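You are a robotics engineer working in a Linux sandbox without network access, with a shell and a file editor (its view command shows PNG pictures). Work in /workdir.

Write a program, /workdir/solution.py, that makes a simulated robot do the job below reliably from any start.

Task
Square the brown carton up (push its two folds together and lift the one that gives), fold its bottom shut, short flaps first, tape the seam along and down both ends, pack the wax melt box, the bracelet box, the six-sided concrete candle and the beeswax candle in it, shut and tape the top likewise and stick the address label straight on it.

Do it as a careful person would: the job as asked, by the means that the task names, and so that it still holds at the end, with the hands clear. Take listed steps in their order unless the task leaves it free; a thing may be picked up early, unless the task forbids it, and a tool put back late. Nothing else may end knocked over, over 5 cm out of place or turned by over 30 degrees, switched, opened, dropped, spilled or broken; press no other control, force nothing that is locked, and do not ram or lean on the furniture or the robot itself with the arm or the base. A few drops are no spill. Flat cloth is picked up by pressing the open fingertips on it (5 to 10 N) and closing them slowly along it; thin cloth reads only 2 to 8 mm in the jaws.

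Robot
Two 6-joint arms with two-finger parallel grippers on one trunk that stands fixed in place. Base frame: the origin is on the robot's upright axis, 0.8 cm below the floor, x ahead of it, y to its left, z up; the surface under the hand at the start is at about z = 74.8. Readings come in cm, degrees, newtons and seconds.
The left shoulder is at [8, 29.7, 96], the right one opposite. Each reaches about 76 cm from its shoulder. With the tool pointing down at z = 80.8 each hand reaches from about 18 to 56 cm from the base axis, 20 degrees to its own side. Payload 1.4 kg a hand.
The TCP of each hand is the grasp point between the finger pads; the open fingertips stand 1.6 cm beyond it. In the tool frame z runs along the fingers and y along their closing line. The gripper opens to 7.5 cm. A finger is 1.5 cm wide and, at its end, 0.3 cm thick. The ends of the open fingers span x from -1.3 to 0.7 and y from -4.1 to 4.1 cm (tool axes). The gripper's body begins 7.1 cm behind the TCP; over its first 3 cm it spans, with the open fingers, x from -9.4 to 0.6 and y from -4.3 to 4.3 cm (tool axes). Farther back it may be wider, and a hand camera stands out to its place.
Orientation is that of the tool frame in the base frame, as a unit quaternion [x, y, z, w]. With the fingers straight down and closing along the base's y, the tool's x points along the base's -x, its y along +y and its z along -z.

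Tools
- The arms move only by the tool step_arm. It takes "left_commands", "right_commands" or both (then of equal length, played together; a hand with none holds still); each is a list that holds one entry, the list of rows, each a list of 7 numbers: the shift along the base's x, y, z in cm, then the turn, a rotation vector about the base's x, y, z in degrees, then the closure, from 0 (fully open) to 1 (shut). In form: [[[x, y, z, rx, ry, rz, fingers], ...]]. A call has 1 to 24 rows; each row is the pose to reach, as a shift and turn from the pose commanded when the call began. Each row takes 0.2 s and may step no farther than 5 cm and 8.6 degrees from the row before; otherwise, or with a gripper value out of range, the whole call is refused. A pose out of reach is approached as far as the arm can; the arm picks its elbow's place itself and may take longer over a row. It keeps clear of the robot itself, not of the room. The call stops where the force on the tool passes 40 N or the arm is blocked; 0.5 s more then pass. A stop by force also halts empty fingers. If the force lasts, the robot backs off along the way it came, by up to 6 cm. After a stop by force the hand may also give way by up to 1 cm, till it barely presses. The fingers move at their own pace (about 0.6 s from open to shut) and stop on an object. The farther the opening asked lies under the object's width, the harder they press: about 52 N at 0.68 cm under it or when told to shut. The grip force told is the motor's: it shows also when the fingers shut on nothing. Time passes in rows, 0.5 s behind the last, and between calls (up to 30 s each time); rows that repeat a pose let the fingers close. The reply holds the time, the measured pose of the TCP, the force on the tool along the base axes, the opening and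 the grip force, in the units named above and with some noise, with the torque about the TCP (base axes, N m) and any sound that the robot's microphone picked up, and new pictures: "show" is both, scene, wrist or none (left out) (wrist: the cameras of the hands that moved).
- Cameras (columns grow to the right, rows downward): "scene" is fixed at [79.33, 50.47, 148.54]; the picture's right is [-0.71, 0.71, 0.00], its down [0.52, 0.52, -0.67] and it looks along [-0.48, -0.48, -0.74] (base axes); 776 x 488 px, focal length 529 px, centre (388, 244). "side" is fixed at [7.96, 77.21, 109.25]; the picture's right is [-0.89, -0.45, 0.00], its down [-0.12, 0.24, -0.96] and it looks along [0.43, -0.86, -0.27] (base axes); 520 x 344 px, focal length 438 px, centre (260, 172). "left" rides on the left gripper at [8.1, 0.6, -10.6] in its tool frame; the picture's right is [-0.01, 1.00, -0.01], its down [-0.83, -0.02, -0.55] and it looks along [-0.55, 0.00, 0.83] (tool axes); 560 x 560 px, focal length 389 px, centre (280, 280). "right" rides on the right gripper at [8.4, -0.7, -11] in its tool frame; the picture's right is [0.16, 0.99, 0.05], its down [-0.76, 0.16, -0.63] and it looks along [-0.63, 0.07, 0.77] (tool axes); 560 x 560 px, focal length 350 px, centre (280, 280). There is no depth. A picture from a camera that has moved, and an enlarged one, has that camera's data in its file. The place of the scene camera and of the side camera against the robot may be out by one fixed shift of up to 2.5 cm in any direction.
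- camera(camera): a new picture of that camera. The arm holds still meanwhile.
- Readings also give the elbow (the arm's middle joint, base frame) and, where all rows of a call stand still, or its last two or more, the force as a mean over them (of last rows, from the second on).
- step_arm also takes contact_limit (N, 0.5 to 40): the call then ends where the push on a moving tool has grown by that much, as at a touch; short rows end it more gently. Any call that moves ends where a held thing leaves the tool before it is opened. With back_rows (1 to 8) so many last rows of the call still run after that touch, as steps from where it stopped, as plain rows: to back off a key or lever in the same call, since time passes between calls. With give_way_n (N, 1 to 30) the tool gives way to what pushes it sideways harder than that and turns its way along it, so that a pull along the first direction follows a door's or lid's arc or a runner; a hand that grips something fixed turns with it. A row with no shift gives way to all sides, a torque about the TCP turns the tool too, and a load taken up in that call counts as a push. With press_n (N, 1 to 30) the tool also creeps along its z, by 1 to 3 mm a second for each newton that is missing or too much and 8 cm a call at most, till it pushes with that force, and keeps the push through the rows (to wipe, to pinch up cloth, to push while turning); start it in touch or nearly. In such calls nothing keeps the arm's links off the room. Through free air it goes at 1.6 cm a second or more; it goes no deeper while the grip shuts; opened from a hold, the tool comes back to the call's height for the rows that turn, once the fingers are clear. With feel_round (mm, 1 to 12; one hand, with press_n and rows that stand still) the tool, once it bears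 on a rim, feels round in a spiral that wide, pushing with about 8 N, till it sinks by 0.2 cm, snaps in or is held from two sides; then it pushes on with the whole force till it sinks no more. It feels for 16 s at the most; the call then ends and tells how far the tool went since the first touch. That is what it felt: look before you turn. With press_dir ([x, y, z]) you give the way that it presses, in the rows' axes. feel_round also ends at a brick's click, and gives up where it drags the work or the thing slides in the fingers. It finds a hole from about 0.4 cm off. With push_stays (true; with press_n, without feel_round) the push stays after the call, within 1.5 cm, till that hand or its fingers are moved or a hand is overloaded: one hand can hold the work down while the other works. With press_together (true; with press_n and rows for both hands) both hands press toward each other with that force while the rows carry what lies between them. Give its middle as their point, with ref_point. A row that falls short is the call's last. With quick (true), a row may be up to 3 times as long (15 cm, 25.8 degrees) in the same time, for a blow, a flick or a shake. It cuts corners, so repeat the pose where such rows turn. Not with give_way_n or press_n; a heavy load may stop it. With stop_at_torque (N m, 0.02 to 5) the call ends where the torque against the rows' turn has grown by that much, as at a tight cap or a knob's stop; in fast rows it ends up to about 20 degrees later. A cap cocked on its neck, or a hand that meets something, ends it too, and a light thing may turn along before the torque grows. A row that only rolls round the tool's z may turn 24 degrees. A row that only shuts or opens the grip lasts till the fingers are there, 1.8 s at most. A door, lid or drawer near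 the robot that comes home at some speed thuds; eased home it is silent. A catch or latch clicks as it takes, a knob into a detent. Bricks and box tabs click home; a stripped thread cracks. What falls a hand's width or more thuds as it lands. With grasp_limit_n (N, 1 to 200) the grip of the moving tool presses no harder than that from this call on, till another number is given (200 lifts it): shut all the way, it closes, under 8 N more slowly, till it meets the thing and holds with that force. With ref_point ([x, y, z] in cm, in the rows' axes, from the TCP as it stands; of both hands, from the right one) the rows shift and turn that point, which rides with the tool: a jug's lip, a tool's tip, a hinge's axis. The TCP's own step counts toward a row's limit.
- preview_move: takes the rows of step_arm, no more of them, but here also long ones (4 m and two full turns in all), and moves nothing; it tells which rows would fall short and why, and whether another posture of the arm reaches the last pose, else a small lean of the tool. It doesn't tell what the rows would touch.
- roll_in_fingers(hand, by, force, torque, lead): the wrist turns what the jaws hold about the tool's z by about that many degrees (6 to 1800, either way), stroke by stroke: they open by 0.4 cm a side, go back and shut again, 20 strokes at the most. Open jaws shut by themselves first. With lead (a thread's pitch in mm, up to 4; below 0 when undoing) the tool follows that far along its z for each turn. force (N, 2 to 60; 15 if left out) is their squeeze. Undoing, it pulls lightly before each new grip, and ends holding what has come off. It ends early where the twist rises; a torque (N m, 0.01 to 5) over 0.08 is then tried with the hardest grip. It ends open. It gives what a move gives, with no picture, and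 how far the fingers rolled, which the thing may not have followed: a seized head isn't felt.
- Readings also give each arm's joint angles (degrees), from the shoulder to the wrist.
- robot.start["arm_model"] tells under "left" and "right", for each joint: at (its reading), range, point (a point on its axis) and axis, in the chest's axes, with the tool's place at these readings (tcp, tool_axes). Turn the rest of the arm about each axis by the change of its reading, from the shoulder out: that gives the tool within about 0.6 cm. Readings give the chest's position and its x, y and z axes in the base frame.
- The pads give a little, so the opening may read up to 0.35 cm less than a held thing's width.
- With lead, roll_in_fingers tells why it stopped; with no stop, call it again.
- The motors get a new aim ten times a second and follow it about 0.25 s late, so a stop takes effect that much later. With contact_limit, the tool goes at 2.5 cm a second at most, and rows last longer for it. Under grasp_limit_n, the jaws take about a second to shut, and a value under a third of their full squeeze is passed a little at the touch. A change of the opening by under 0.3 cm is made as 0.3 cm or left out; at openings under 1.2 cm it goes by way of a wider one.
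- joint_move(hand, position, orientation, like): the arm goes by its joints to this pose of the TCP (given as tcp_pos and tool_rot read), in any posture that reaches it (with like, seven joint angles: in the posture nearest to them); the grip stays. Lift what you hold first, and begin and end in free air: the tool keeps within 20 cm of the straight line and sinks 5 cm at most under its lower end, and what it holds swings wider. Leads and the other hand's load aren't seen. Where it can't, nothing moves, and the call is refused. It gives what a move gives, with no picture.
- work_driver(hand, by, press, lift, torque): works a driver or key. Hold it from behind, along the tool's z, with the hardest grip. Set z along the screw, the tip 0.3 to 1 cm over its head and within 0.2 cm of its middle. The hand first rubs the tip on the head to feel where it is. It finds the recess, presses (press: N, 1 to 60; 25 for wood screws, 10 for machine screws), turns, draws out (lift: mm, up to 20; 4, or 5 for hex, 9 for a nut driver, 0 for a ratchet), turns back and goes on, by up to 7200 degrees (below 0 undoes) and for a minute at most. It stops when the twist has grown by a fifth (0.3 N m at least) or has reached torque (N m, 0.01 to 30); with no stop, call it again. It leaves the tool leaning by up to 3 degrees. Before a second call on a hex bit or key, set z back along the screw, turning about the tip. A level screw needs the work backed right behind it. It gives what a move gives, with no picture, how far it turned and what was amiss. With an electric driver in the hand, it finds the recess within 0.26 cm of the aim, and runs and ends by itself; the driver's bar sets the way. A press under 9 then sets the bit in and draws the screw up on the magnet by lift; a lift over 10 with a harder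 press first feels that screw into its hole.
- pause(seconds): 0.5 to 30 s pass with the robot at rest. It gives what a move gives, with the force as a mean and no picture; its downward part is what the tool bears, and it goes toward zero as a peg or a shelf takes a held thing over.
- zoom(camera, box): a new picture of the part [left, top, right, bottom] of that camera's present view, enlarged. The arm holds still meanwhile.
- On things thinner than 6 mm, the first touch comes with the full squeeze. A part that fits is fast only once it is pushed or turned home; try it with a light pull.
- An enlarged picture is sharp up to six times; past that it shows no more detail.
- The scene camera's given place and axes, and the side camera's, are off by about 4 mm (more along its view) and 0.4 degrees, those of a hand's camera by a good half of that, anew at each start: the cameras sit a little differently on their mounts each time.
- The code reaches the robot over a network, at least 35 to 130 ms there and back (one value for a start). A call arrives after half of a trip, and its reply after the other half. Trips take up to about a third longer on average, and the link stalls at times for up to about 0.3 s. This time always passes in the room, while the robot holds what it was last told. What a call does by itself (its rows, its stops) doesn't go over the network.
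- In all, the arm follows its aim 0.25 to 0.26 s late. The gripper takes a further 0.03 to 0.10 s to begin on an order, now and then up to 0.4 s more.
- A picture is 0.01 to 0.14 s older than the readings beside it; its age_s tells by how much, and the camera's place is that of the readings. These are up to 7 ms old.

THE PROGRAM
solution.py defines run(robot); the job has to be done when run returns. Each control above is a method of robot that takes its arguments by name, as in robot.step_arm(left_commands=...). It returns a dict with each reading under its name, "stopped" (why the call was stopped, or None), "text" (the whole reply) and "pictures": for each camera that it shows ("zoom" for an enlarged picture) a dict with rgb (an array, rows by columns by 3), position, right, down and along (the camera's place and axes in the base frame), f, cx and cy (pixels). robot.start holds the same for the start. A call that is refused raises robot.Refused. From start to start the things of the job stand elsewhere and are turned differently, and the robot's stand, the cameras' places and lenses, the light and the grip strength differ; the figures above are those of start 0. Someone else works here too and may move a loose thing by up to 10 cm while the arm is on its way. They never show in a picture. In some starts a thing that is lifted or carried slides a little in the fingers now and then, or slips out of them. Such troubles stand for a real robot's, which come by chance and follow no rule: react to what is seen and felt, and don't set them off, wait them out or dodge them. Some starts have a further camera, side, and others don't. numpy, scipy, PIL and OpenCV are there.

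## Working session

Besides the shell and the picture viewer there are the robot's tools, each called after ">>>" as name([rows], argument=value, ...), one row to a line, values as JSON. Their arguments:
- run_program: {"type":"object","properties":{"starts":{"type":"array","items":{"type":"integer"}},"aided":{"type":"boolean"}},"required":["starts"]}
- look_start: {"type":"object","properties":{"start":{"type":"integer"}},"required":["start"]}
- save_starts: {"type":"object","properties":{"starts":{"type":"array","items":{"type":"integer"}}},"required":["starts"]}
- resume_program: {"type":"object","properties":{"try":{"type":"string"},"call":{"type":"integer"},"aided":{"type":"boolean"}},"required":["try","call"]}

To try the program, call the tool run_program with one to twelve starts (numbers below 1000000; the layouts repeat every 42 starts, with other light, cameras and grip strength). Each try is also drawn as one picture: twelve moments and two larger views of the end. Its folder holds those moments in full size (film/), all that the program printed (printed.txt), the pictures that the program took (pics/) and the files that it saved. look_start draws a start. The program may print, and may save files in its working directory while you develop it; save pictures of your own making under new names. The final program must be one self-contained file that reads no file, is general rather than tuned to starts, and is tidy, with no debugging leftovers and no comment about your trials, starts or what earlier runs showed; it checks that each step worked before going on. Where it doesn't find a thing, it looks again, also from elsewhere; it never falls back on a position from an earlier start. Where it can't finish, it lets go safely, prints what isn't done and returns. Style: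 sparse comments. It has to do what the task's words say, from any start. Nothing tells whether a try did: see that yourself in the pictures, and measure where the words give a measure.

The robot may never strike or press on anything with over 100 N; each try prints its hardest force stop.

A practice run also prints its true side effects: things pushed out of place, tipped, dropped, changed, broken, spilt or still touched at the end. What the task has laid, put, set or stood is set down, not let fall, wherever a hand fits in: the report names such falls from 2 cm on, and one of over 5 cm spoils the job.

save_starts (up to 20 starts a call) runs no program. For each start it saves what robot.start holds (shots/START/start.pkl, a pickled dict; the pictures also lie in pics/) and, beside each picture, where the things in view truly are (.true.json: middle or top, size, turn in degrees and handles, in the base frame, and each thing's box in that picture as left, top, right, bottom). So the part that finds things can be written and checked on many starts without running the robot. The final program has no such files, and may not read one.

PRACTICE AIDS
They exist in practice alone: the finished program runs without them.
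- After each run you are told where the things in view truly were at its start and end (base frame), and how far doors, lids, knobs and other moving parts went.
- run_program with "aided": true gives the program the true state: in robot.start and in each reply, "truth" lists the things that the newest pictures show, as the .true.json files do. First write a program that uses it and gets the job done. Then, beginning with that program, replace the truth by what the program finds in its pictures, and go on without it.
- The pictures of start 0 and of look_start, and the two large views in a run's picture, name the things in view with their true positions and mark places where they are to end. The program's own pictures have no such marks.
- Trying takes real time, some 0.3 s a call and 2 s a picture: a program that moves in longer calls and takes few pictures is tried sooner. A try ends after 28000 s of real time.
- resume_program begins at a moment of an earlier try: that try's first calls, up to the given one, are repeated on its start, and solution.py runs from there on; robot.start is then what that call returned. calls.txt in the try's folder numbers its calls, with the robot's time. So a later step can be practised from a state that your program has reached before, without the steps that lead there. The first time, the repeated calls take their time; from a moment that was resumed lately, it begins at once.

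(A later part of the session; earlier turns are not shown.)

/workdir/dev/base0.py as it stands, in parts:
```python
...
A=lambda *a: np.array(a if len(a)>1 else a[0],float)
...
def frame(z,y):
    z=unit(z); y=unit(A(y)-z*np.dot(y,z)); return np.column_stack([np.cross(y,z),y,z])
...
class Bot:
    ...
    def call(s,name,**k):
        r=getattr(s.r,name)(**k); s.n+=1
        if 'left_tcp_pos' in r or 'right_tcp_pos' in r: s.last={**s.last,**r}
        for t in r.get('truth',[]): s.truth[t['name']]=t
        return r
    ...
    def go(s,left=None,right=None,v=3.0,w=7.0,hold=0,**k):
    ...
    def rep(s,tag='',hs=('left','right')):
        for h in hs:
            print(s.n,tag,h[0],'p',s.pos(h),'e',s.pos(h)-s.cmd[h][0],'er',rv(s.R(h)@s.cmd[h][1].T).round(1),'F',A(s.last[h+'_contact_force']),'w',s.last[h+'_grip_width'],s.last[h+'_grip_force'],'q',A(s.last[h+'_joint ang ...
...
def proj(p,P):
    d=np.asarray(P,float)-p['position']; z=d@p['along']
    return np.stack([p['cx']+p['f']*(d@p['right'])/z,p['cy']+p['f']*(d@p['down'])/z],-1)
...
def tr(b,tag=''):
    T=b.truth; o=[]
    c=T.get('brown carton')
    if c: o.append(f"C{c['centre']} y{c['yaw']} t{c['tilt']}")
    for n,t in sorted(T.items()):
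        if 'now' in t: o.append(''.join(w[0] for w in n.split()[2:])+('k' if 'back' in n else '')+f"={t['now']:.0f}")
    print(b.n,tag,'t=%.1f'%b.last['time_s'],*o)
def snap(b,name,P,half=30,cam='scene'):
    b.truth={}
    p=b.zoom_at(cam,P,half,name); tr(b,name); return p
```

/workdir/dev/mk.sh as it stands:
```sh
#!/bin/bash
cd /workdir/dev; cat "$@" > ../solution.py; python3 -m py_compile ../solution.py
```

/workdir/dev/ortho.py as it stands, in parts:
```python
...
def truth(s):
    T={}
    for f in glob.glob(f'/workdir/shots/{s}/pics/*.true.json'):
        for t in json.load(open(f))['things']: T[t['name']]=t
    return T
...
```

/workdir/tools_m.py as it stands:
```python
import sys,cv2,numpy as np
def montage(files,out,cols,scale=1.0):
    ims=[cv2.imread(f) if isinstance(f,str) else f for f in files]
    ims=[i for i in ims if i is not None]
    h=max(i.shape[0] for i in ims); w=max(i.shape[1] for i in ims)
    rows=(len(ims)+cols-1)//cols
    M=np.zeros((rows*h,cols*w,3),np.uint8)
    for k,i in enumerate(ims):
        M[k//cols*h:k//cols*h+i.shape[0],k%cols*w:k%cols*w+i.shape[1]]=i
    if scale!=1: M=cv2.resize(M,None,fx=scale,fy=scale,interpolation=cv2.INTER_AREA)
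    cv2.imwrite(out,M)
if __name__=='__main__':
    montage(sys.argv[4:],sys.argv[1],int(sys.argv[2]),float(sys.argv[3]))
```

```bash
cd /workdir/runs/005_start1; head -28 printed.txt | cut -c1-170; python3 - <<'E'
exec(open('/workdir/dev/base0.py').read())
import sys; sys.path.insert(0,'/workdir')
from tools_m import montage
ims=[]
for i in range(3):
    p,pos,R=pickle.load(open(f'g{i}.pkl','rb'))
    im=cv2.resize((255*(p['rgb'][...,::-1]/255.)**0.55).astype(np.uint8),None,fx=1.8,fy=1.8,interpolation=cv2.INTER_CUBIC)
    for a in range(-14,15,2):
        for zz in range(-24,5,2):
            u=proj(p,pos+R@(A(0,a,zz) if i<2 else A(a,0,zz)))*1.8
            cv2.circle(im,(int(u[0]),int(u[1])),1+(a==0 or zz==0),(0,255,0) if a>=0 else (0,0,255),-1)
    ims.append(im[:,150:790])
montage(ims,'/workdir/view/a.png',3)
montage([(255*(cv2.imread(f's{i}.png')/255.)**0.6).astype(np.uint8) for i in (0,1)],'/workdir/view/b.png',2)
E
```

```text
(array([  9.  ,  -2.58, 109.39,  73.19,  90.  , -58.55]), np.float64(11.813455160140208))
1  r p [ 29.8  -30.22  97.08] e [-0.2  -0.22  0.08] er [-0.3  0.1 -0.5] F [4.5 0.6 1.8] w 7.5 0.0 q [  9.  -3. 110.  74.  90. -58.]
(array([  9.  ,  -2.58, 109.39,  73.19,  90.  , -58.55]), np.float64(11.813455160140208))
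3  r p [ 29.82 -30.19  97.08] e [-0.18 -0.19  0.08] er [-0.3  0.2 -0.2] F [-5.2 -0.8 -2.8] w 0.0 44.7 q [  9.  -3. 110.  74.  90. -59.]
(array([ -3.43,   2.02, 104.82,  73.16,  90.  ,  19.03]), np.float64(11.83705105324347))
5  r p [ 30.05 -30.09  96.98] e [ 0.05 -0.09 -0.02] er [-0.2  0.2  0.7] F [-1.6  0.  -0.1] w 0.0 44.3 q [ -3.   2. 104.  73.  90.  18.]
(array([ -3.94,  45.95, 102.31,  35.16,  60.18,  -6.85]), np.float64(49.840331016918995)) (array([  7.75,  41.63, 111.29,  21.5 ,  60.48,  11.22]), np.float64(55.47625284
7  l p [39.4  24.5  82.95] e [-0.35  0.01  0.06] er [ 0.7  0.2 -0.4] F [-5.8 -0.9  1.1] w 0.0 42.9 q [ -4.  35. 100.  49.  61.  -7.]
7  r p [ 38.09 -16.81  86.68] e [-0.22 -0.23 -0.21] er [-0.9  0.5 -0.4] F [-6.  -1.2 -0.2] w 0.0 44.7 q [  8.  26. 105.  45.  61.  12.]
8  l p [39.63 24.56 77.19] e [-0.12  0.07  0.3 ] er [ 0.6  0.2 -0.3] F [-0.3 -1.3  2.5] w 0.0 42.8 q [ -4.  42. 102.  39.  61.  -7.]
8  r p [ 38.16 -16.6   76.69] e [-0.15 -0.02 -0.2 ] er [-0.7  0.1 -0.1] F [-0.3 -0.6  2.2] w 0.0 44.6 q [  8.  38. 111.  25.  61.  12.]
9  l p [39.65 24.55 76.08] e [-0.1   0.06  0.19] er [ 0.6  0.1 -0.4] F [-0.5 -0.1  3.8] w 0.0 42.6 q [ -4.  44. 102.  37.  61.  -7.]
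9  r p [ 37.96 -16.35  76.07] e [-0.35  0.23  0.18] er [ 0.8  0.7 -0.3] F [-1.6  0.4  7.2] w 0.0 45.3 q [  8.  40. 112.  24.  60.  12.]
10  l p [39.64 24.63 75.57] e [-0.11  0.14  0.18] er [ 0.6  0.3 -0.3] F [-2.  -0.6  2.6] w 0.0 42.5 q [ -4.  45. 102.  37.  61.  -7.]
10  r p [ 37.86 -16.1   75.86] e [-0.45  0.48  0.47] er [ 1.9  1.5 -0.7] F [-4.9  1.9  6.7] w 0.0 44.2 q [  8.  40. 112.  23.  58.  12.]
11  l p [39.61 24.49 75.2 ] e [-0.14 -0.    0.31] er [-0.   0.4 -0.2] F [-3.1  0.   6.7] w 0.0 42.7 q [ -4.  46. 102.  36.  60.  -7.]
11  r p [ 37.82 -15.86  75.62] e [-0.49  0.72  0.73] er [ 2.4  1.9 -0.8] F [-4.6  1.5 11.1] w 0.0 44.3 q [  8.  41. 111.  23.  58.  13.]
12  l p [39.58 24.49 75.12] e [-0.17 -0.    0.73] er [-0.7  0.7  0.3] F [-1.7  3.2 13.5] w 0.0 42.4 q [ -4.  46. 102.  36.  60.  -7.]
12  r p [ 38.01 -15.57  75.5 ] e [-0.3   1.01  1.11] er [ 3.6  1.7 -1.1] F [-1.2  1.4 14.7] w 0.0 44.8 q [  8.  42. 111.  22.  57.  13.]
tips [ 0.24 11.97  0.25] [ -1.29 -26.38   0.67]
13 s0 t=20.3 C[39.3, 11.7, 73.7] y-92.0 t0 bbfk=0 btfk=0 bwk=178 lbf=0 ltf=0 lw=2 rbf=-0 rtf=-0
14  l p [39.53 24.2  75.16] e [-0.17  1.01  0.27] er [ 1.8  0.4 -0.5] F [ 4.9 12.8 14. ] w 0.0 42.5 q [ -3.  45. 102.  36.  62.  -6.]
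14  r p [ 37.99 -14.32  74.92] e [-0.4   0.06  0.03] er [0.1 0.4 0.5] F [ 3.6 -1.1 -1.7] w 0.0 44.7 q [ 11.  42. 111.  20.  61.  15.]
15 s1 t=22.5 C[39.3, 11.9, 73.7] y-93.0 t0 bbfk=0 btfk=0 bwk=178 lbf=0 ltf=0 lw=2 rbf=-0 rtf=-0
16  l p [39.53 24.2  75.16] e [-0.17  1.01  0.27] er [ 1.8  0.4 -0.5] F [ 4.6 12.1 13. ] w 0.0 42.7 q [ -3.  45. 102.  36.  62.  -6.]
16  r p [ 38.27 -14.05  76.75] e [-0.13 -0.11 -0.15] er [ 0.2 -0.2  0.4] F [ 1.7 -1.1 -4. ] w 0.0 44.7 q [ 12.  39. 111.  23.  61.  15.]
17 s2 t=24.2 C[39.3, 12.1, 73.7] y-92.0 t0 bbfk=0 btfk=0 bwk=178 lbf=0 ltf=0 lw=2 rbf=-0 rtf=-0
18  l p [39.53 24.2  75.16] e [-0.17  1.01  0.27] er [ 1.9  0.4 -0.5] F [ 4.1 11.9 13.5] w 0.0 42.9 q [ -3.  45. 102.  36.  62.  -6.]
```

View /workdir/view/a.png

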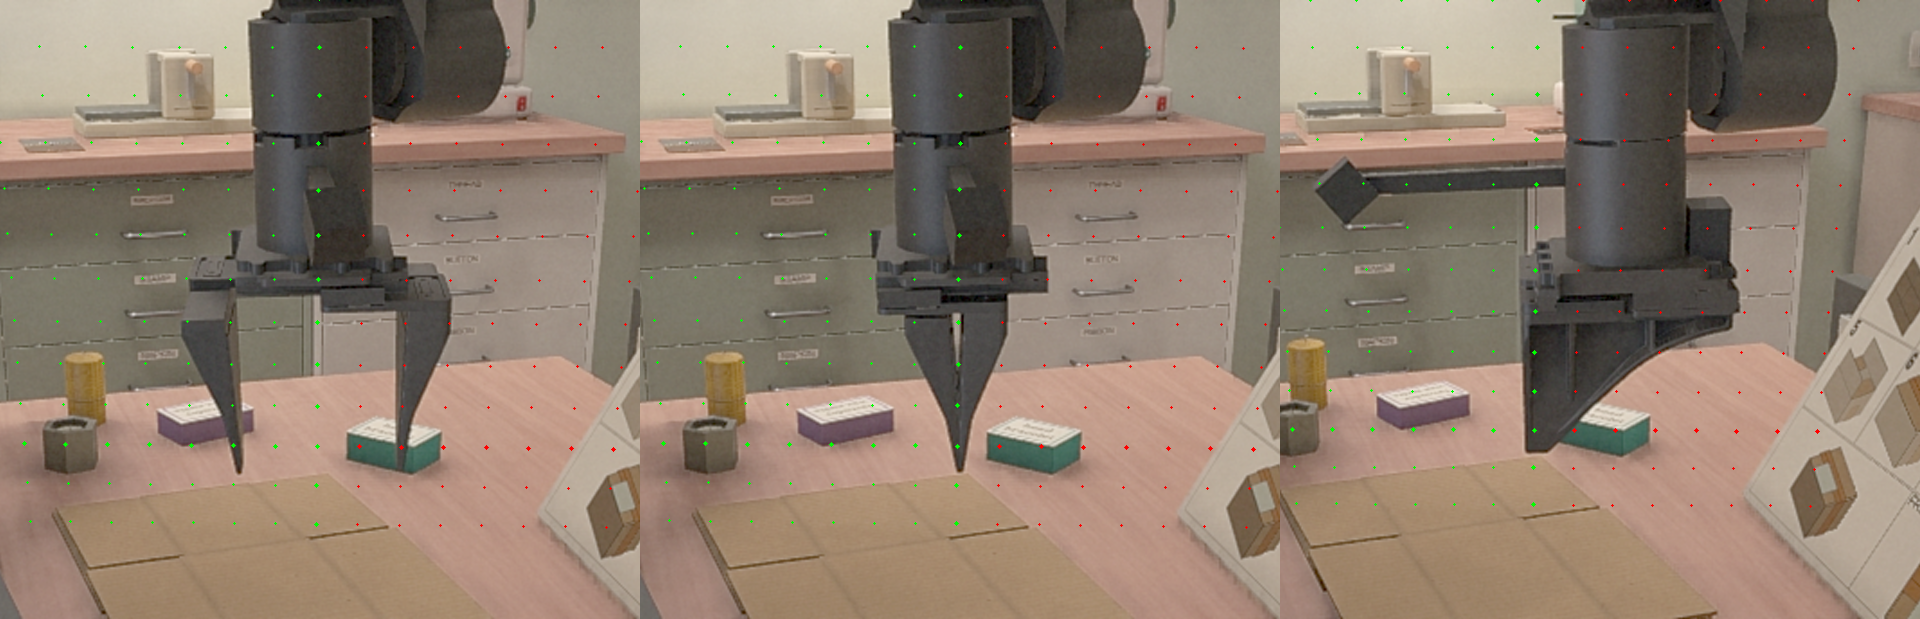

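View /workdir/view/b.png

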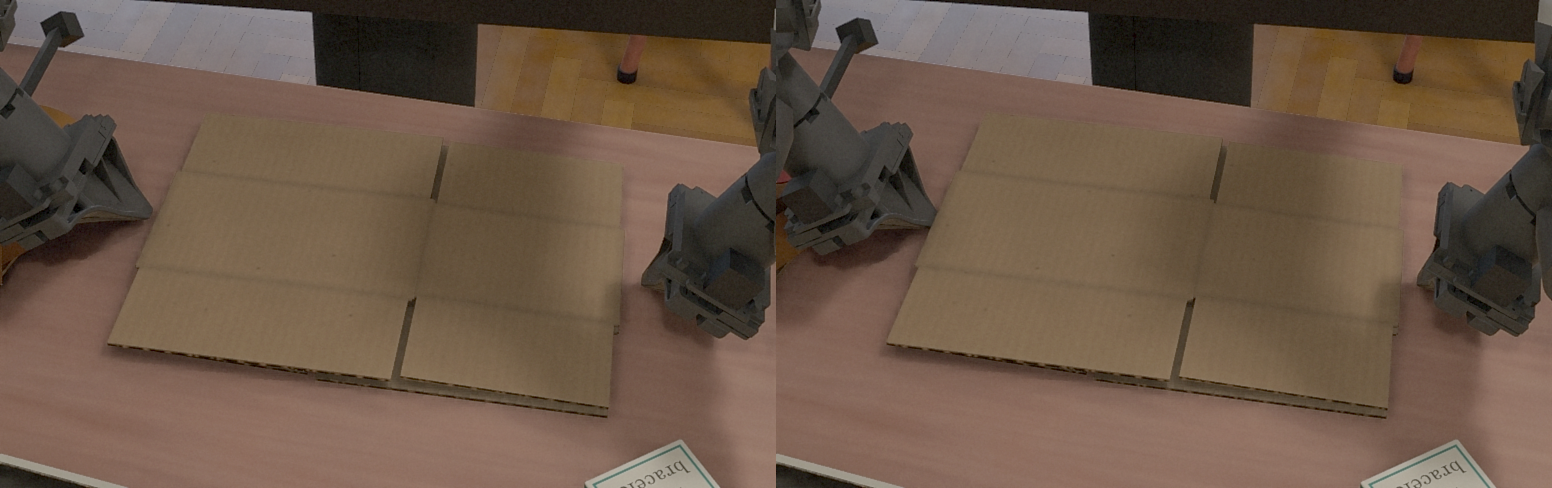

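```bash
cd /workdir/dev && cat > e2.py <<'E'
def run(robot):
    b=Bot(robot)
    T=b.truth; C=T['brown carton']; c=A(C['centre']); zt=C['foot_top_z'][0]
    u=A(np.cos(np.radians(C['yaw'])),np.sin(np.radians(C['yaw'])),0); a=np.cross(Z,u)
    c[2]=zt
    t=30
    RL=frame(-Z*np.cos(np.radians(t))+u*np.sin(np.radians(t)),-u); RR=frame(-Z*np.cos(np.radians(t))-u*np.sin(np.radians(t)),-u)
    tipL=c-u*11.3; tipR=c+u*27.5+a*0.8
    pl=lambda tip,R: tip-1.6*R[:,2]
    b.go(left=(pl(tipL,RL)+8*Z,RL,1),right=(pl(tipR,RR)+12*Z,RR,1),hold=2)
    b.go(left=(pl(tipL,RL)+2*Z,RL,1),right=(pl(tipR,RR)+2*Z,RR,1),hold=2)
    b.go(left=(pl(tipL,RL),RL,1),right=(pl(tipR,RR)+1.0*Z,RR,1),hold=2); b.rep()
    for d in (25.5,24.5,24,23.5):
        b.go(right=(pl(c+u*d+a*.8+0.9*Z,RR),RR,1),v=.5,hold=2); b.rep(hs=['right'])
    snap(b,'s1',c+u*7)
    c=A(b.truth['brown carton']['centre']);c[2]=zt
    piv=c+u*10.5+a*.8
    for k,th in enumerate((10,20,45,70,90,110)):
        r=14.0 if th<40 else 13
        tip=piv+r*(u*np.cos(np.radians(th))+Z*np.sin(np.radians(th)))
        b.go(right=(pl(tip,RR),RR,1),v=1.0,hold=2); b.rep(hs=['right'])
        snap(b,f's{k+2}',c+u*7+5*Z)
    b.go(right=(pl(tip,RR)+u*12,RR,1),v=1.0,hold=2)
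    snap(b,'s8',c+u*7+5*Z)
    b.call('pause',seconds=10)
    snap(b,'s9',c+u*7+5*Z)
E
./mk.sh base0.py e2.py
cat > /workdir/dev/v.py <<'E'
import sys,glob,cv2,numpy as np
sys.path.insert(0,'/workdir')
from tools_m import montage
# v.py cols scale names... (from the newest run, or RUN=...)
import os
d=os.environ.get('RUN') and glob.glob(f"/workdir/runs/{os.environ['RUN']}*")[0] or max(glob.glob('/workdir/runs/*'),key=lambda f:int(os.path.basename(f).split('_')[0]))
ims=[]
for n in sys.argv[3:]:
    for f in sorted(glob.glob(f'{d}/{n}.png')+glob.glob(f'{d}/{n}.jpg')):
        im=cv2.imread(f); g=np.log(0.45)/np.log(np.clip(im.mean()/255,.1,.45))
        im=(255*(im/255.)**g).astype(np.uint8)
        cv2.putText(im,os.path.basename(f)[:-4],(5,25),0,0.9,(0,255,255),2); ims.append(im)
montage(ims,os.environ.get('OUT','/workdir/view/a.png'),int(sys.argv[1]),float(sys.argv[2])); print(d,len(ims))
E
```

```text
(no output)
```

>>> run_program(starts=[1], aided=true)

```text
start 1: the program ran to its end; ended at 39 s after 24 calls; force stops 0; side effects: parcel carton is still touched; picture: runs/006_start1/film.png
truly, at the start (base frame, cm): brown carton middle [39.3, 11.7, 73.7], turned -92.0 degrees; wax melt box middle [46.1, 38.5, 74.8], turned -168.0 degrees; brown carton inside top [34.6, 11.9, 81.4], turned -92.0 degrees; bracelet box middle [60.2, 24.2, 75.0], turned -57.0 degrees; six-sided concrete candle middle [31.4, 34.4, 75.5], turned -82.0 degrees; beeswax candle middle [35.9, 46.3, 77.1], turned -26.0 degrees; address label middle [39.1, -45.5, 81.0], turned -99.0 degrees; brown carton back bottom flap middle [29.5, -2.9, 74.6], turned to 0.0 degrees (shut 90.0, open 0.0); brown carton right bottom flap middle [29.8, -6.0, 74.0],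 turned to -0.0 degrees (shut 90.0, open 0.0); brown carton back wall middle [38.6, -3.3, 74.6], turned to 178.0 degrees (shut 90.0, open 0.0); brown carton front bottom flap middle [30.2, 12.0, 73.7], turned to 0.0 degrees (shut 90.0, open 0.0); brown carton left bottom flap middle [30.7, 15.0, 74.3], turned to 0.0 degrees (shut 90.0, open 0.0); brown carton left wall middle [39.4, 14.7, 74.3], turned to 2.0 degrees (shut 90.0, open 0.0); brown carton back top flap middle [47.8, -3.7, 74.6], turned to 0.0 degrees (shut 90.0, open 0.0); brown carton right top flap middle [47.2, -6.7, 74.0], turned to -0.0 degrees (shut 90.0, open 0.0); brown carton front top flap middle [48.4, 11.3, 73.7], turned to 0.0 degrees (shut 90.0, open 0.0)
truly, at the end (base frame, cm): brown carton middle [39.2, 12.6, 73.8], turned -92.0 degrees; wax melt box middle [46.1, 38.5, 74.8], turned -168.0 degrees; brown carton inside top [34.5, 12.7, 81.5], turned -92.0 degrees; bracelet box middle [60.2, 24.2, 75.0], turned -57.0 degrees; six-sided concrete candle middle [31.4, 34.4, 75.5], turned -82.0 degrees; beeswax candle middle [35.9, 46.3, 77.1], turned -26.0 degrees; address label middle [39.1, -45.5, 81.0], turned -99.0 degrees; brown carton left wall middle [39.3, 15.6, 74.5], turned to 2.0 degrees (shut 90.0, open 0.0); brown carton left bottom flap middle [30.6, 15.9, 74.5], turned to 0.0 degrees (shut 90.0, open 0.0); brown carton left top flap middle [48.1, 15.4, 74.5], turned to 0.0 degrees (shut 90.0, open 0.0); brown carton back wall middle [38.7, -2.4, 74.6], turned to 178.0 degrees (shut 90.0, open 0.0); brown carton front bottom flap middle [30.1, 12.9, 73.8], turned to -0.0 degrees (shut 90.0, open 0.0); brown carton front top flap middle [48.4, 12.3, 73.8], turned to -0.0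 degrees (shut 90.0, open 0.0); brown carton right top flap middle [47.4, -5.6, 73.9], turned to -0.0 degrees (shut 90.0, open 0.0); brown carton back top flap middle [47.9, -2.7, 74.6], turned to 0.0 degrees (shut 90.0, open 0.0); brown carton right bottom flap middle [29.9, -5.1, 73.9], turned to -0.0 degrees (shut 90.0, open 0.0)
truly, parts that move: brown carton back bottom flap turns from 90 (shut) to 0 (open) degrees: 0 at the start, 0 to 0 on the way, 0 at the end; brown carton right bottom flap turns from 90 (shut) to 0 (open) degrees: -0 at the start, -0 to -0 on the way, -0 at the end; brown carton back wall turns from 90 (shut) to 0 (open) degrees: 178 at the start, 178 to 178 on the way, 178 at the end; brown carton front bottom flap turns from 90 (shut) to 0 (open) degrees: 0 at the start, 0 to 0 on the way, -0 at the end; brown carton left bottom flap turns from 90 (shut) to 0 (open) degrees: 0 at the start, 0 to 0 on the way, 0 at the end; brown carton left wall turns from 90 (shut) to 0 (open) degrees: 2 at the start, 2 to 2 on the way, 2 at the end; brown carton back top flap turns from 90 (shut) to 0 (open) degrees: 0 at the start, 0 to 0 on the way, 0 at the end; brown carton right top flap turns from 90 (shut) to 0 (open) degrees: -0 at the start, -0 to -0 on the way, -0 at the end
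[39.4  23.94 75.22] e [-0.32  0.15  0.33] er [ 0.5  0.3 -0.2] F [-3.3  1.7  6.1] w 0.0 42.8 q [ -3.  45. 103.  35.  61.  -6.]
3  r p [ 39.15 -16.69  76.23] e [ 0.04 -0.08  0.34] er [-0.5  0.2 -0.2] F [-1.1  1.   2.2] w 0.0 44.3 q [  8.  41. 108.  26.  61.  11.]
4  r p [ 39.04 -14.68  75.85] e [-0.14 -0.07  0.06] er [-0.2  0.1  0.4] F [-4.3 -0.7  3. ] w 0.0 44.8 q [ 11.  41. 108.  23.  61.  14.]
5  r p [ 39.05 -13.66  75.93] e [-0.17 -0.05  0.14] er [0.  0.2 0.4] F [-5.1 -2.1  3. ] w 0.0 45.1 q [ 12.  42. 108.  23.  61.  16.]
6  r p [ 39.01 -13.27  75.84] e [-0.22 -0.16  0.05] er [-0.1  0.1  0.4] F [-3.3 -0.8  2.6] w 0.0 44.6 q [ 13.  42. 108.  22.  61.  16.]
7  r p [ 39.07 -12.66  75.95] e [-0.18 -0.05  0.16] er [0.  0.2 0.4] F [-4.7 -1.5  2.8] w 0.0 44.8 q [ 14.  42. 108.  22.  61.  17.]
8 s1 t=12.7 C[39.2, 12.7, 73.8] y-92.0 t1 bbfk=0 btfk=0 bwk=178 lbf=0 ltf=0 lw=2 rbf=-0 rtf=-0
9  r p [ 39.14 -12.54  77.06] e [ 0.02 -0.14 -0.26] er [ 0.1 -0.2  0.4] F [ 2.1 -0.2 -3.7] w 0.0 44.8 q [ 14.  40. 108.  24.  61.  17.]
10 s2 t=14.2 C[39.2, 12.7, 73.8] y-92.0 t1 bbfk=0 btfk=0 bwk=178 lbf=0 ltf=0 lw=2 rbf=-0 rtf=-0
11  r p [ 39.1  -11.83  79.54] e [-0.05 -0.06 -0.13] er [ 0.3 -0.1  0.6] F [-0.2 -0.6 -3.1] w 0.0 44.2 q [ 15.  37. 106.  28.  61.  18.]
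12 s3 t=16.0 C[39.2, 12.7, 73.8] y-92.0 t1 bbfk=0 btfk=0 bwk=178 fbf=-0 lbf=0 ltf=0 lw=2 rbf=-0 rtf=-0
13  r p [39.32 -7.66 84.03] e [ 0.04  0.15 -0.05] er [ 0.5 -0.1  0.4] F [-0.6 -0.2 -3.7] w 0.0 44.4 q [ 20.  33. 100.  34.  62.  25.]
14 s4 t=18.4 C[39.2, 12.6, 73.8] y-92.0 t1 bbfk=0 btfk=0 bwk=178 fbf=-0 lbf=0 ltf=0 lw=2 rbf=-0 rtf=-0
15  r p [39.46 -2.92 87.16] e [0.01 0.14 0.06] er [ 0.7 -0.3  0.5] F [-4.1 -1.9 -1.1] w 0.0 44.5 q [26. 33. 92. 39. 63. 31.]
16 s5 t=20.7 C[39.2, 12.6, 73.8] y-92.0 t1 bbfk=0 btfk=0 bwk=178 fbf=-0 ftf=-0 lbf=0 ltf=0 lw=2 rtf=-0
17  r p [39.6   1.43 88.15] e [-0.01  0.05  0.26] er [ 0.7 -0.5  0.6] F [-6.3 -3.9 -0.4] w 0.0 44.7 q [31. 37. 85. 40. 65. 37.]
18 s6 t=22.9 C[39.2, 12.6, 73.8] y-92.0 t1 bbfk=0 btfk=0 bwk=178 fbf=-0 ftf=-0 lbf=0 ltf=0 lw=2 rtf=-0
19  r p [39.71  5.82 87.25] e [-0.05 -0.    0.15] er [ 0.7 -0.2  0.6] F [-7.9 -6.4 -0.4] w 0.0 44.3 q [36. 43. 77. 40. 66. 41.]
20 s7 t=25.0 C[39.2, 12.6, 73.8] y-92.0 t1 bbfk=0 btfk=0 bwk=178 fbf=-0 ftf=-0 lbf=0 ltf=0 lw=2 rtf=-0
22 s8 t=28.6 C[39.2, 12.6, 73.8] y-92.0 t1 btfk=0 bwk=178 fbf=-0 ftf=-0 lbf=0 ltf=0 lw=2 rbf=-0 rtf=-0
24 s9 t=39.3 C[39.2, 12.6, 73.8] y-92.0 t1 btfk=0 bwk=178 fbf=-0 ftf=-0 lbf=0 ltf=0 lw=2 rbf=-0 rtf=-0
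```

```bash
cd /workdir; python3 dev/v.py 3 0.6 's?'
```

```text
/workdir/runs/006_start1 9
```

View /workdir/view/a.png

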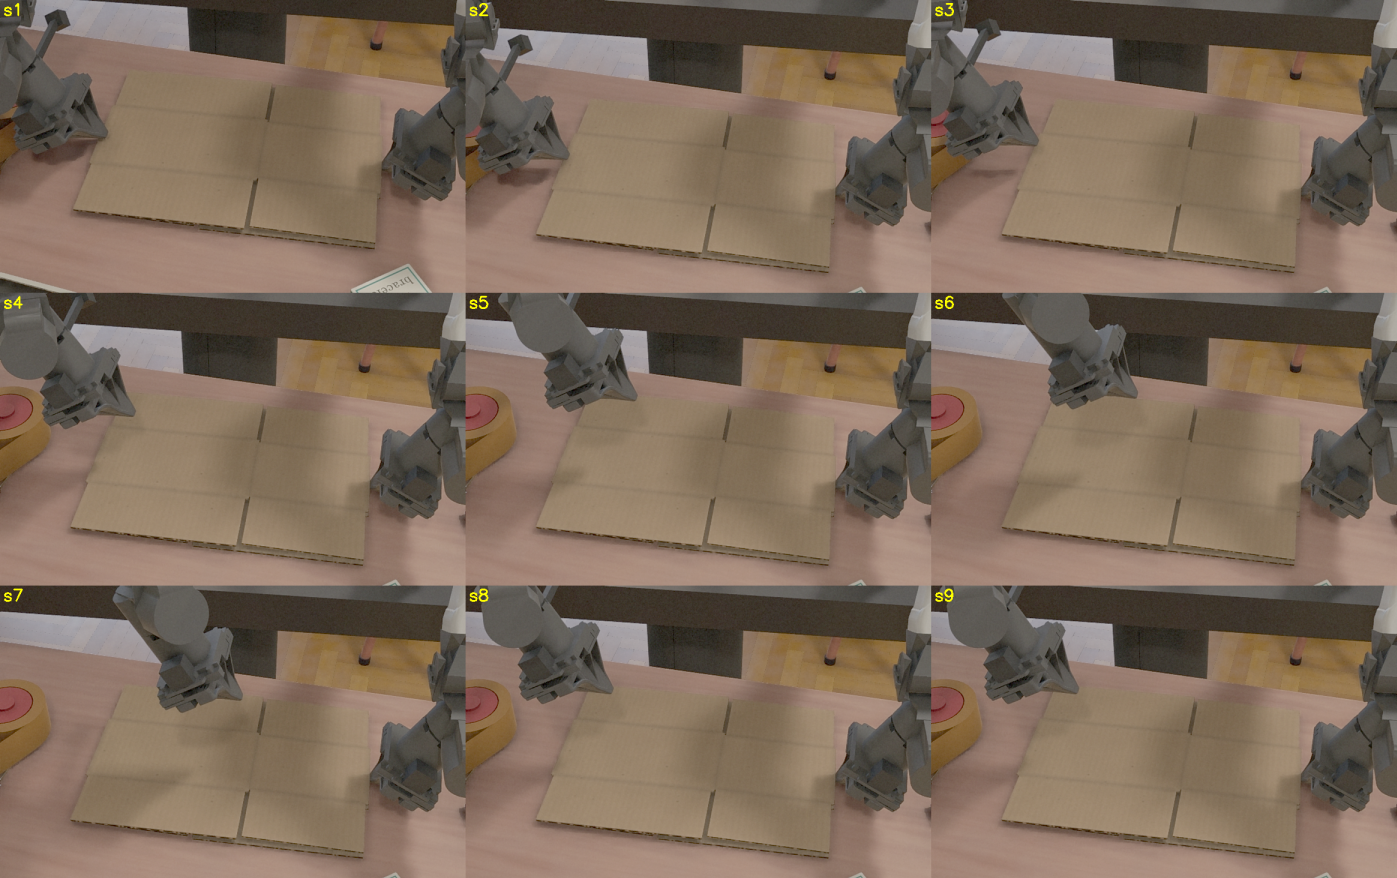

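```bash
cd /workdir/dev && cat > e2.py <<'E'
def run(robot):
    b=Bot(robot)
    T=b.truth; C=T['brown carton']; c=A(C['centre']); zt=C['foot_top_z'][0]
    u=A(np.cos(np.radians(C['yaw'])),np.sin(np.radians(C['yaw'])),0); a=np.cross(Z,u)
    c[2]=zt
    Rt=lambda t: frame(-Z*np.cos(np.radians(t))+u*np.sin(np.radians(t)),-u)
    RL=Rt(3);RR=Rt(-20)
    tipL=c-u*11.6; tipR=c+u*26.8+a*0.3
    pl=lambda tip,R: tip-1.6*R[:,2]
    b.go(left=(pl(tipL,RL)+8*Z,RL,1),right=(pl(tipR,RR)+12*Z,RR,1),hold=2)
    b.go(left=(pl(tipL,RL)+2*Z,RL,1),right=(pl(tipR,RR)+2*Z,RR,1),hold=2)
    b.go(left=(pl(tipL,RL)-.2*Z,RL,1),right=(pl(tipR,RR)+0.1*Z,RR,1),v=.5,hold=2); b.rep()
    for d in (25.5,24.5,24,23.5):
        b.go(right=(pl(c+u*d+a*.3+0.1*Z,RR),RR,1),v=.5,hold=2); b.rep(hs=['right'])
    snap(b,'s1',c+u*7)
    c=A(b.truth['brown carton']['centre']);c[2]=zt
    piv=c+u*10.5+a*.3
    for k,th in enumerate((10,20,45,70,90,110)):
        r=14.0 if th<40 else 13
        tip=piv+r*(u*np.cos(np.radians(th))+Z*np.sin(np.radians(th)))
        RL=Rt(max(3,th-60))
        b.go(right=(pl(tip,RR),RR,1),left=(pl(tipL,RL)-.2*Z,RL,1),v=1.0,hold=2); b.rep(hs=['right'])
        snap(b,f's{k+2}',c+u*7+5*Z)
    b.go(right=(pl(tip,RR)+u*12,RR,1),v=1.0,hold=2)
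    snap(b,'s8',c+u*7+5*Z)
    b.call('pause',seconds=10)
    snap(b,'s9',c+u*7+5*Z)
E
./mk.sh base0.py e2.py
```

```text
(no output)
```

>>> run_program(starts=[1], aided=true)

```text
start 1: the program ran to its end; ended at 37 s after 24 calls; force stops 1, the hardest at 40 N; side effects: parcel carton right is still touched; parcel carton left is still touched; picture: runs/007_start1/film.png
truly, at the start (base frame, cm): brown carton middle [39.3, 11.7, 73.7], turned -92.0 degrees; wax melt box middle [46.1, 38.5, 74.8], turned -168.0 degrees; brown carton inside top [34.6, 11.9, 81.4], turned -92.0 degrees; bracelet box middle [60.2, 24.2, 75.0], turned -57.0 degrees; six-sided concrete candle middle [31.4, 34.4, 75.5], turned -82.0 degrees; beeswax candle middle [35.9, 46.3, 77.1], turned -26.0 degrees; address label middle [39.1, -45.5, 81.0], turned -99.0 degrees; brown carton back bottom flap middle [29.5, -2.9, 74.6], turned to 0.0 degrees (shut 90.0, open 0.0); brown carton right bottom flap middle [29.8, -6.0, 74.0], turned to -0.0 degrees (shut 90.0, open 0.0); brown carton back wall middle [38.6, -3.3, 74.6], turned to 178.0 degrees (shut 90.0, open 0.0); brown carton front bottom flap middle [30.2, 12.0, 73.7], turned to 0.0 degrees (shut 90.0, open 0.0); brown carton left bottom flap middle [30.7, 15.0, 74.3], turned to 0.0 degrees (shut 90.0, open 0.0); brown carton left wall middle [39.4, 14.7, 74.3], turned to 2.0 degrees (shut 90.0, open 0.0); brown carton back top flap middle [47.8, -3.7, 74.6], turned to 0.0 degrees (shut 90.0, open 0.0); brown carton right top flap middle [47.2, -6.7, 74.0], turned to -0.0 degrees (shut 90.0, open 0.0); brown carton front top flap middle [48.4, 11.3, 73.7], turned to 0.0 degrees (shut 90.0,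 open 0.0)
truly, at the end (base frame, cm): brown carton middle [39.5, 16.0, 74.6], turned -92.0 degrees; wax melt box middle [46.1, 38.5, 74.8], turned -168.0 degrees; brown carton inside top [34.6, 16.7, 82.2], turned -92.0 degrees; bracelet box middle [60.2, 24.2, 75.0], turned -57.0 degrees; six-sided concrete candle middle [31.4, 34.4, 75.5], turned -82.0 degrees; beeswax candle middle [35.9, 46.3, 77.1], turned -26.0 degrees; address label middle [39.1, -45.5, 81.0], turned -99.0 degrees; brown carton left wall middle [39.5, 21.3, 79.5], turned to 40.7 degrees (shut 90.0, open 0.0); brown carton right wall middle [38.8, 0.1, 80.8], turned to 40.7 degrees (shut 90.0, open 0.0); brown carton left top flap middle [48.3, 21.0, 79.6], turned to -0.0 degrees (shut 90.0, open 0.0); brown carton back wall middle [38.9, 5.4, 85.6], turned to 139.3 degrees (shut 90.0, open 0.0); brown carton left bottom flap middle [30.8, 21.6, 79.3], turned to 0.0 degrees (shut 90.0, open 0.0); brown carton right top flap middle [47.6, -0.2, 81.0], turned to -0.0 degrees (shut 90.0, open 0.0); brown carton right bottom flap middle [30.1, 0.4, 80.6], turned to -0.1 degrees (shut 90.0, open 0.0); brown carton front top flap middle [48.6, 15.7, 74.9], turned to 1.1 degrees (shut 90.0, open 0.0); brown carton back top flap middle [48.0, 5.1, 85.8], turned to -0.0 degrees (shut 90.0, open 0.0)
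truly, parts that move: brown carton back bottom flap turns from 90 (shut) to 0 (open) degrees: 0 at the start, 0 to 0 on the way, 0 at the end; brown carton right bottom flap turns from 90 (shut) to 0 (open) degrees: -0 at the start, -0.1 to -0 on the way, -0.1 at the end; brown carton back wall turns from 90 (shut) to 0 (open) degrees: 178 at the start, 123.5 to 178 on the way, 139.3 at the end; brown carton front bottom flap turns from 90 (shut) to 0 (open) degrees: 0 at the start, 0 to 0.9 on the way, 0.9 at the end; brown carton left bottom flap turns from 90 (shut) to 0 (open) degrees: 0 at the start, 0 to 0 on the way, 0 at the end; brown carton left wall turns from 90 (shut) to 0 (open) degrees: 2 at the start, 2 to 56.5 on the way, 40.7 at the end; brown carton back top flap turns from 90 (shut) to 0 (open) degrees: 0 at the start, 0 to 0 on the way, -0 at the end; brown carton right top flap turns from 90 (shut) to 0 (open) degrees: -0 at the start, -0 to -0 on the way, -0 at the end
 -0.07  0.27] er [-0.5 -0.1 -0.2] F [-0.7  0.6  2.4] w 0.0 44.6 q [ 13.  40. 108.  26.  71.  16.]
4  r p [ 38.51 -14.45  75.13] e [-0.18 -0.11  0.03] er [-0.4 -0.   0.2] F [-5.1 -1.9  1.8] w 0.0 44.8 q [ 15.  41. 107.  26.  71.  18.]
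5  r p [ 38.61 -13.44  75.16] e [-0.12 -0.1   0.06] er [-0.2  0.1  0.4] F [-5.2 -2.5  3.2] w 0.0 44.9 q [ 16.  42. 106.  26.  71.  19.]
6  r p [ 38.53 -13.19  75.12] e [-0.21 -0.35  0.02] er [-0.5  0.   0.5] F [-4.6 -3.9  4.1] w 0.0 45.3 q [ 17.  42. 106.  26.  72.  19.]
7  r p [ 38.57 -12.88  75.08] e [-0.19 -0.54 -0.02] er [-1.1 -0.2  0.6] F [-5.5 -6.2  2.9] w 0.0 45.0 q [ 18.  42. 106.  26.  72.  20.]
8 s1 t=13.1 C[39.3, 13.1, 73.7] y-92.0 t0 btfk=0 bwk=178 ftf=0 lbf=0 ltf=0 lw=2 rbf=-0 rtf=-0
9  r p [ 38.42 -12.73  76.92] e [-0.31 -1.   -0.51] er [-2.5  0.   0.7] F [ 0.2 -3.5 -3.3] w 0.0 44.7 q [ 18.  39. 105.  30.  74.  20.]
10 s2 t=14.8 C[39.2, 13.1, 74.2] y-93.0 t3 btfk=0 bwk=178 ftf=0 lbf=0 ltf=0 lw=2 rbf=-0 rtf=-0
11  r p [ 38.32 -12.47  79.01] e [-0.44 -1.37 -0.78] er [-3.4  0.3  0.8] F [ 1.9 -4.8 -3.9] w 0.0 45.0 q [ 19.  37. 103.  34.  74.  21.]
12 s3 t=16.6 C[39.2, 13.2, 74.8] y-93.0 t6 btfk=0 bwk=178 fbf=0 ftf=0 lbf=0 ltf=0 lw=2 rbf=-0 rtf=-0
13  r p [38.09 -9.74 83.3 ] e [-0.8 -2.6 -0.9] er [-6.4  1.2  1.1] F [ -0.9 -10.   -2.8] w 0.0 44.4 q [24. 34. 96. 45. 77. 26.]
14 s4 t=18.9 C[39.2, 15.3, 76.0] y-93.0 t13 btfk=0 bwk=178 fbf=0 ftf=0 lbf=0 ltf=0 lw=2 rbf=-0 rtf=-0
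15  r p [37.08 -7.74 86.41] e [-1.98 -5.35 -0.81] er [-13.4   2.7   2.4] F [ -9.2 -22.9   3.4] w 0.0 44.7 q [29. 35. 85. 58. 83. 30.]
16 s5 t=21.3 C[38.9, 16.3, 76.9] y-95.0 t18 btfk=0 bwk=178 fbf=0 ftf=0 lbf=0 ltf=0 lw=2 rbf=-0 rtf=-0
17  r p [36.07 -6.73 87.38] e [-3.14 -8.78 -0.62] er [-21.4   5.6   3.8] F [ -7.2 -30.7   7.1] w 0.0 43.6 q [34. 41. 75. 70. 88. 32.]
18 s6 t=23.4 C[38.6, 16.7, 77.2] y-97.0 t19 btfk=0 bwk=178 fbf=0 ftf=0 lbf=0 ltf=0 lw=2 rbf=-0 rtf=-0
STOPPED stopped in row 4 (right hand): the force on the tool passed its limit at 40 N (the readings are from after the stop); the commanded pose is now the measured one
19  r p [36.63 -3.63 87.19] e [0. 0. 0.] er [0. 0. 0.] F [-2.2 -4.2  1.4] w 0.0 0.0 q [35. 42. 72. 67. 86. 35.]
20 s7 t=24.8 C[38.6, 16.1, 73.8] y-97.0 t0 btfk=-0 bwk=124 ftf=1 lbf=0 ltf=-0 lw=56 rbf=-0 rtf=-0 rw=56
22 s8 t=26.5 C[39.4, 16.0, 74.6] y-92.0 t5 btfk=-0 bwk=140 ftf=1 lbf=0 ltf=-0 lw=40 rbf=-0 rtf=-0 rw=40
24 s9 t=37.3 C[39.5, 16.0, 74.6] y-92.0 t5 btfk=-0 bwk=139 ftf=1 lbf=0 ltf=-0 lw=41 rbf=-0 rtf=-0 rw=41
```

```bash
cd /workdir; python3 dev/v.py 3 0.6 's?'
```

```text
/workdir/runs/007_start1 9
```

View /workdir/view/a.png

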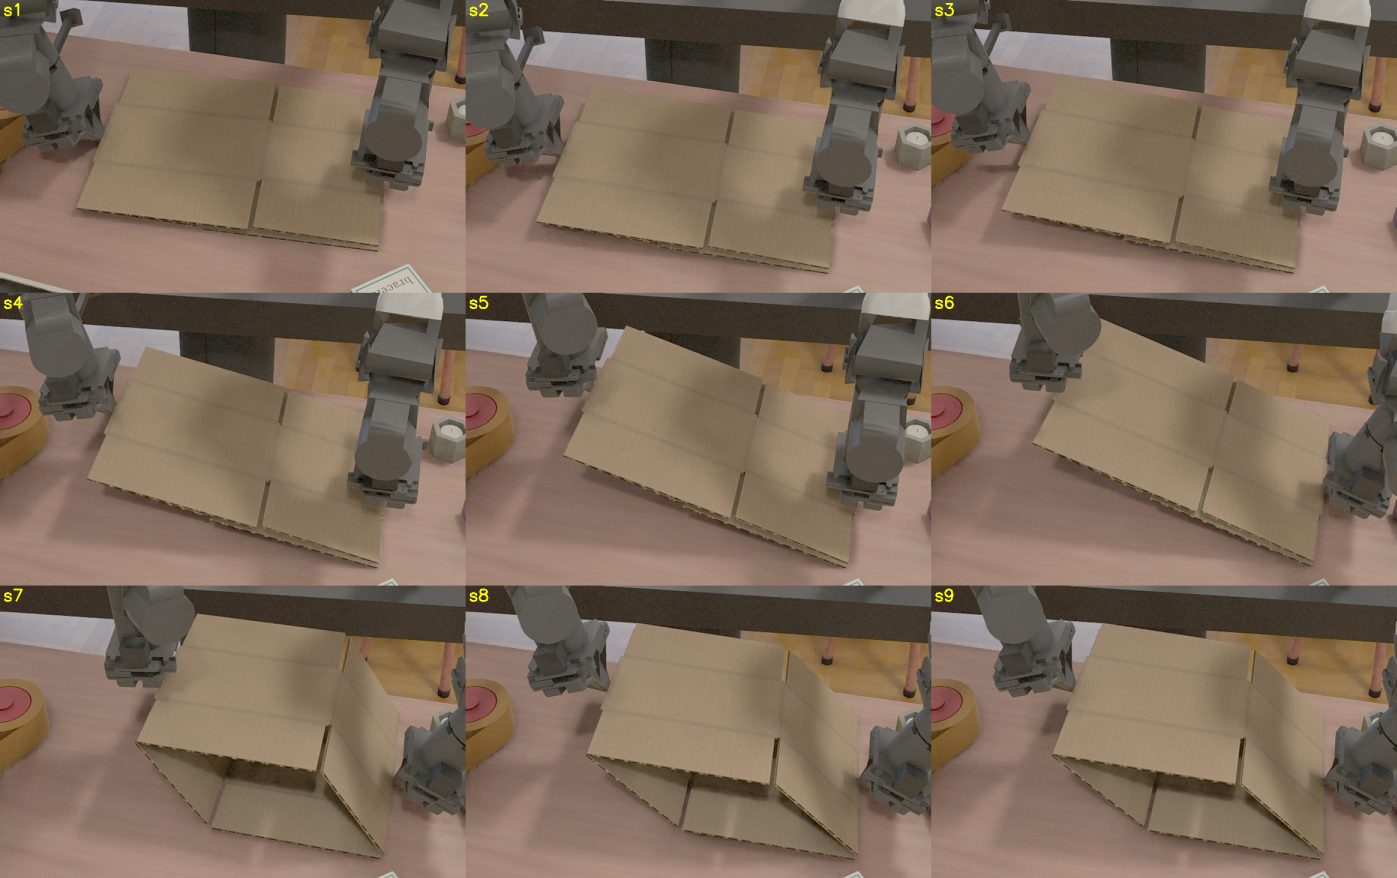

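```bash
cd /workdir/dev && cat >> base0.py <<'E'
def tip(b,h): return b.pos(h)+1.6*b.R(h)[:,2]
pl=lambda t,R: t-1.6*R[:,2]
def servo(b,tg,n=3,tol=0.08,**k):
    # tg: {hand:(tip,R,g)}
    b.go(**{h:(pl(t,R),R,g) for h,(t,R,g) in tg.items()},hold=2,**k)
    for i in range(n):
        e={h:t-tip(b,h) for h,(t,R,g) in tg.items()}
        if max(np.abs(x).max() for x in e.values())<tol: break
        b.go(**{h:(b.cmd[h][0]+0.8*e[h],None,None) for h in tg},hold=2)
E
cat > e2.py <<'E'
def run(robot):
    b=Bot(robot)
    T=b.truth; C=T['brown carton']; c=A(C['centre']); zt=C['foot_top_z'][0]
    u=A(np.cos(np.radians(C['yaw'])),np.sin(np.radians(C['yaw'])),0); a=np.cross(Z,u)
    c[2]=zt
    Rt=lambda t: frame(-Z*np.cos(np.radians(t))+u*np.sin(np.radians(t)),-u)
    RL=Rt(35);RR=Rt(-15)
    b.go(right=(pl(c+u*27+10*Z,RR),RR,1),left=(pl(c-u*15+10*Z,RL),RL,1))
    b.go(right=(pl(c+u*27+.3*Z,RR),RR,1),hold=2)
    b.go(right=(pl(c+u*23+.3*Z,RR),RR,1),v=1,hold=2)
    RR=Rt(-35)
    b.go(right=(pl(c+u*24+1*Z,RR),RR,1),v=1,hold=2)
    for hl,hr in ((.5,1.0),(.3,.7),(.15,.4)):
        c=A(b.truth['brown carton']['centre']);c[2]=zt
        servo(b,{'left':(c-u*11.6+hl*Z,RL,1),'right':(c+u*26.4+hr*Z,RR,1)})
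        print('tips',tip(b,'left')-c,tip(b,'right')-c)
        for i in range(8):
            b.go(left=(b.cmd['left'][0]+u*.6,None,None),right=(b.cmd['right'][0]-u*.6,None,None),hold=2)
            tr(b);print('   ',[t['now'] for n,t in b.truth.items() if 'left wall' in n],tip(b,'left')-c,tip(b,'right')-c,b.last['left_contact_force'],b.last['right_contact_force'])
            if b.truth['brown carton left wall']['now']>6: break
        snap(b,f's{int(hl*10)}',c+u*7)
        b.go(left=(pl(c-u*12+1*Z,RL),None,None),right=(pl(c+u*27+1*Z,RR),None,None),v=1,hold=2); tr(b)
E
./mk.sh base0.py e2.py
```

```text
(no output)
```

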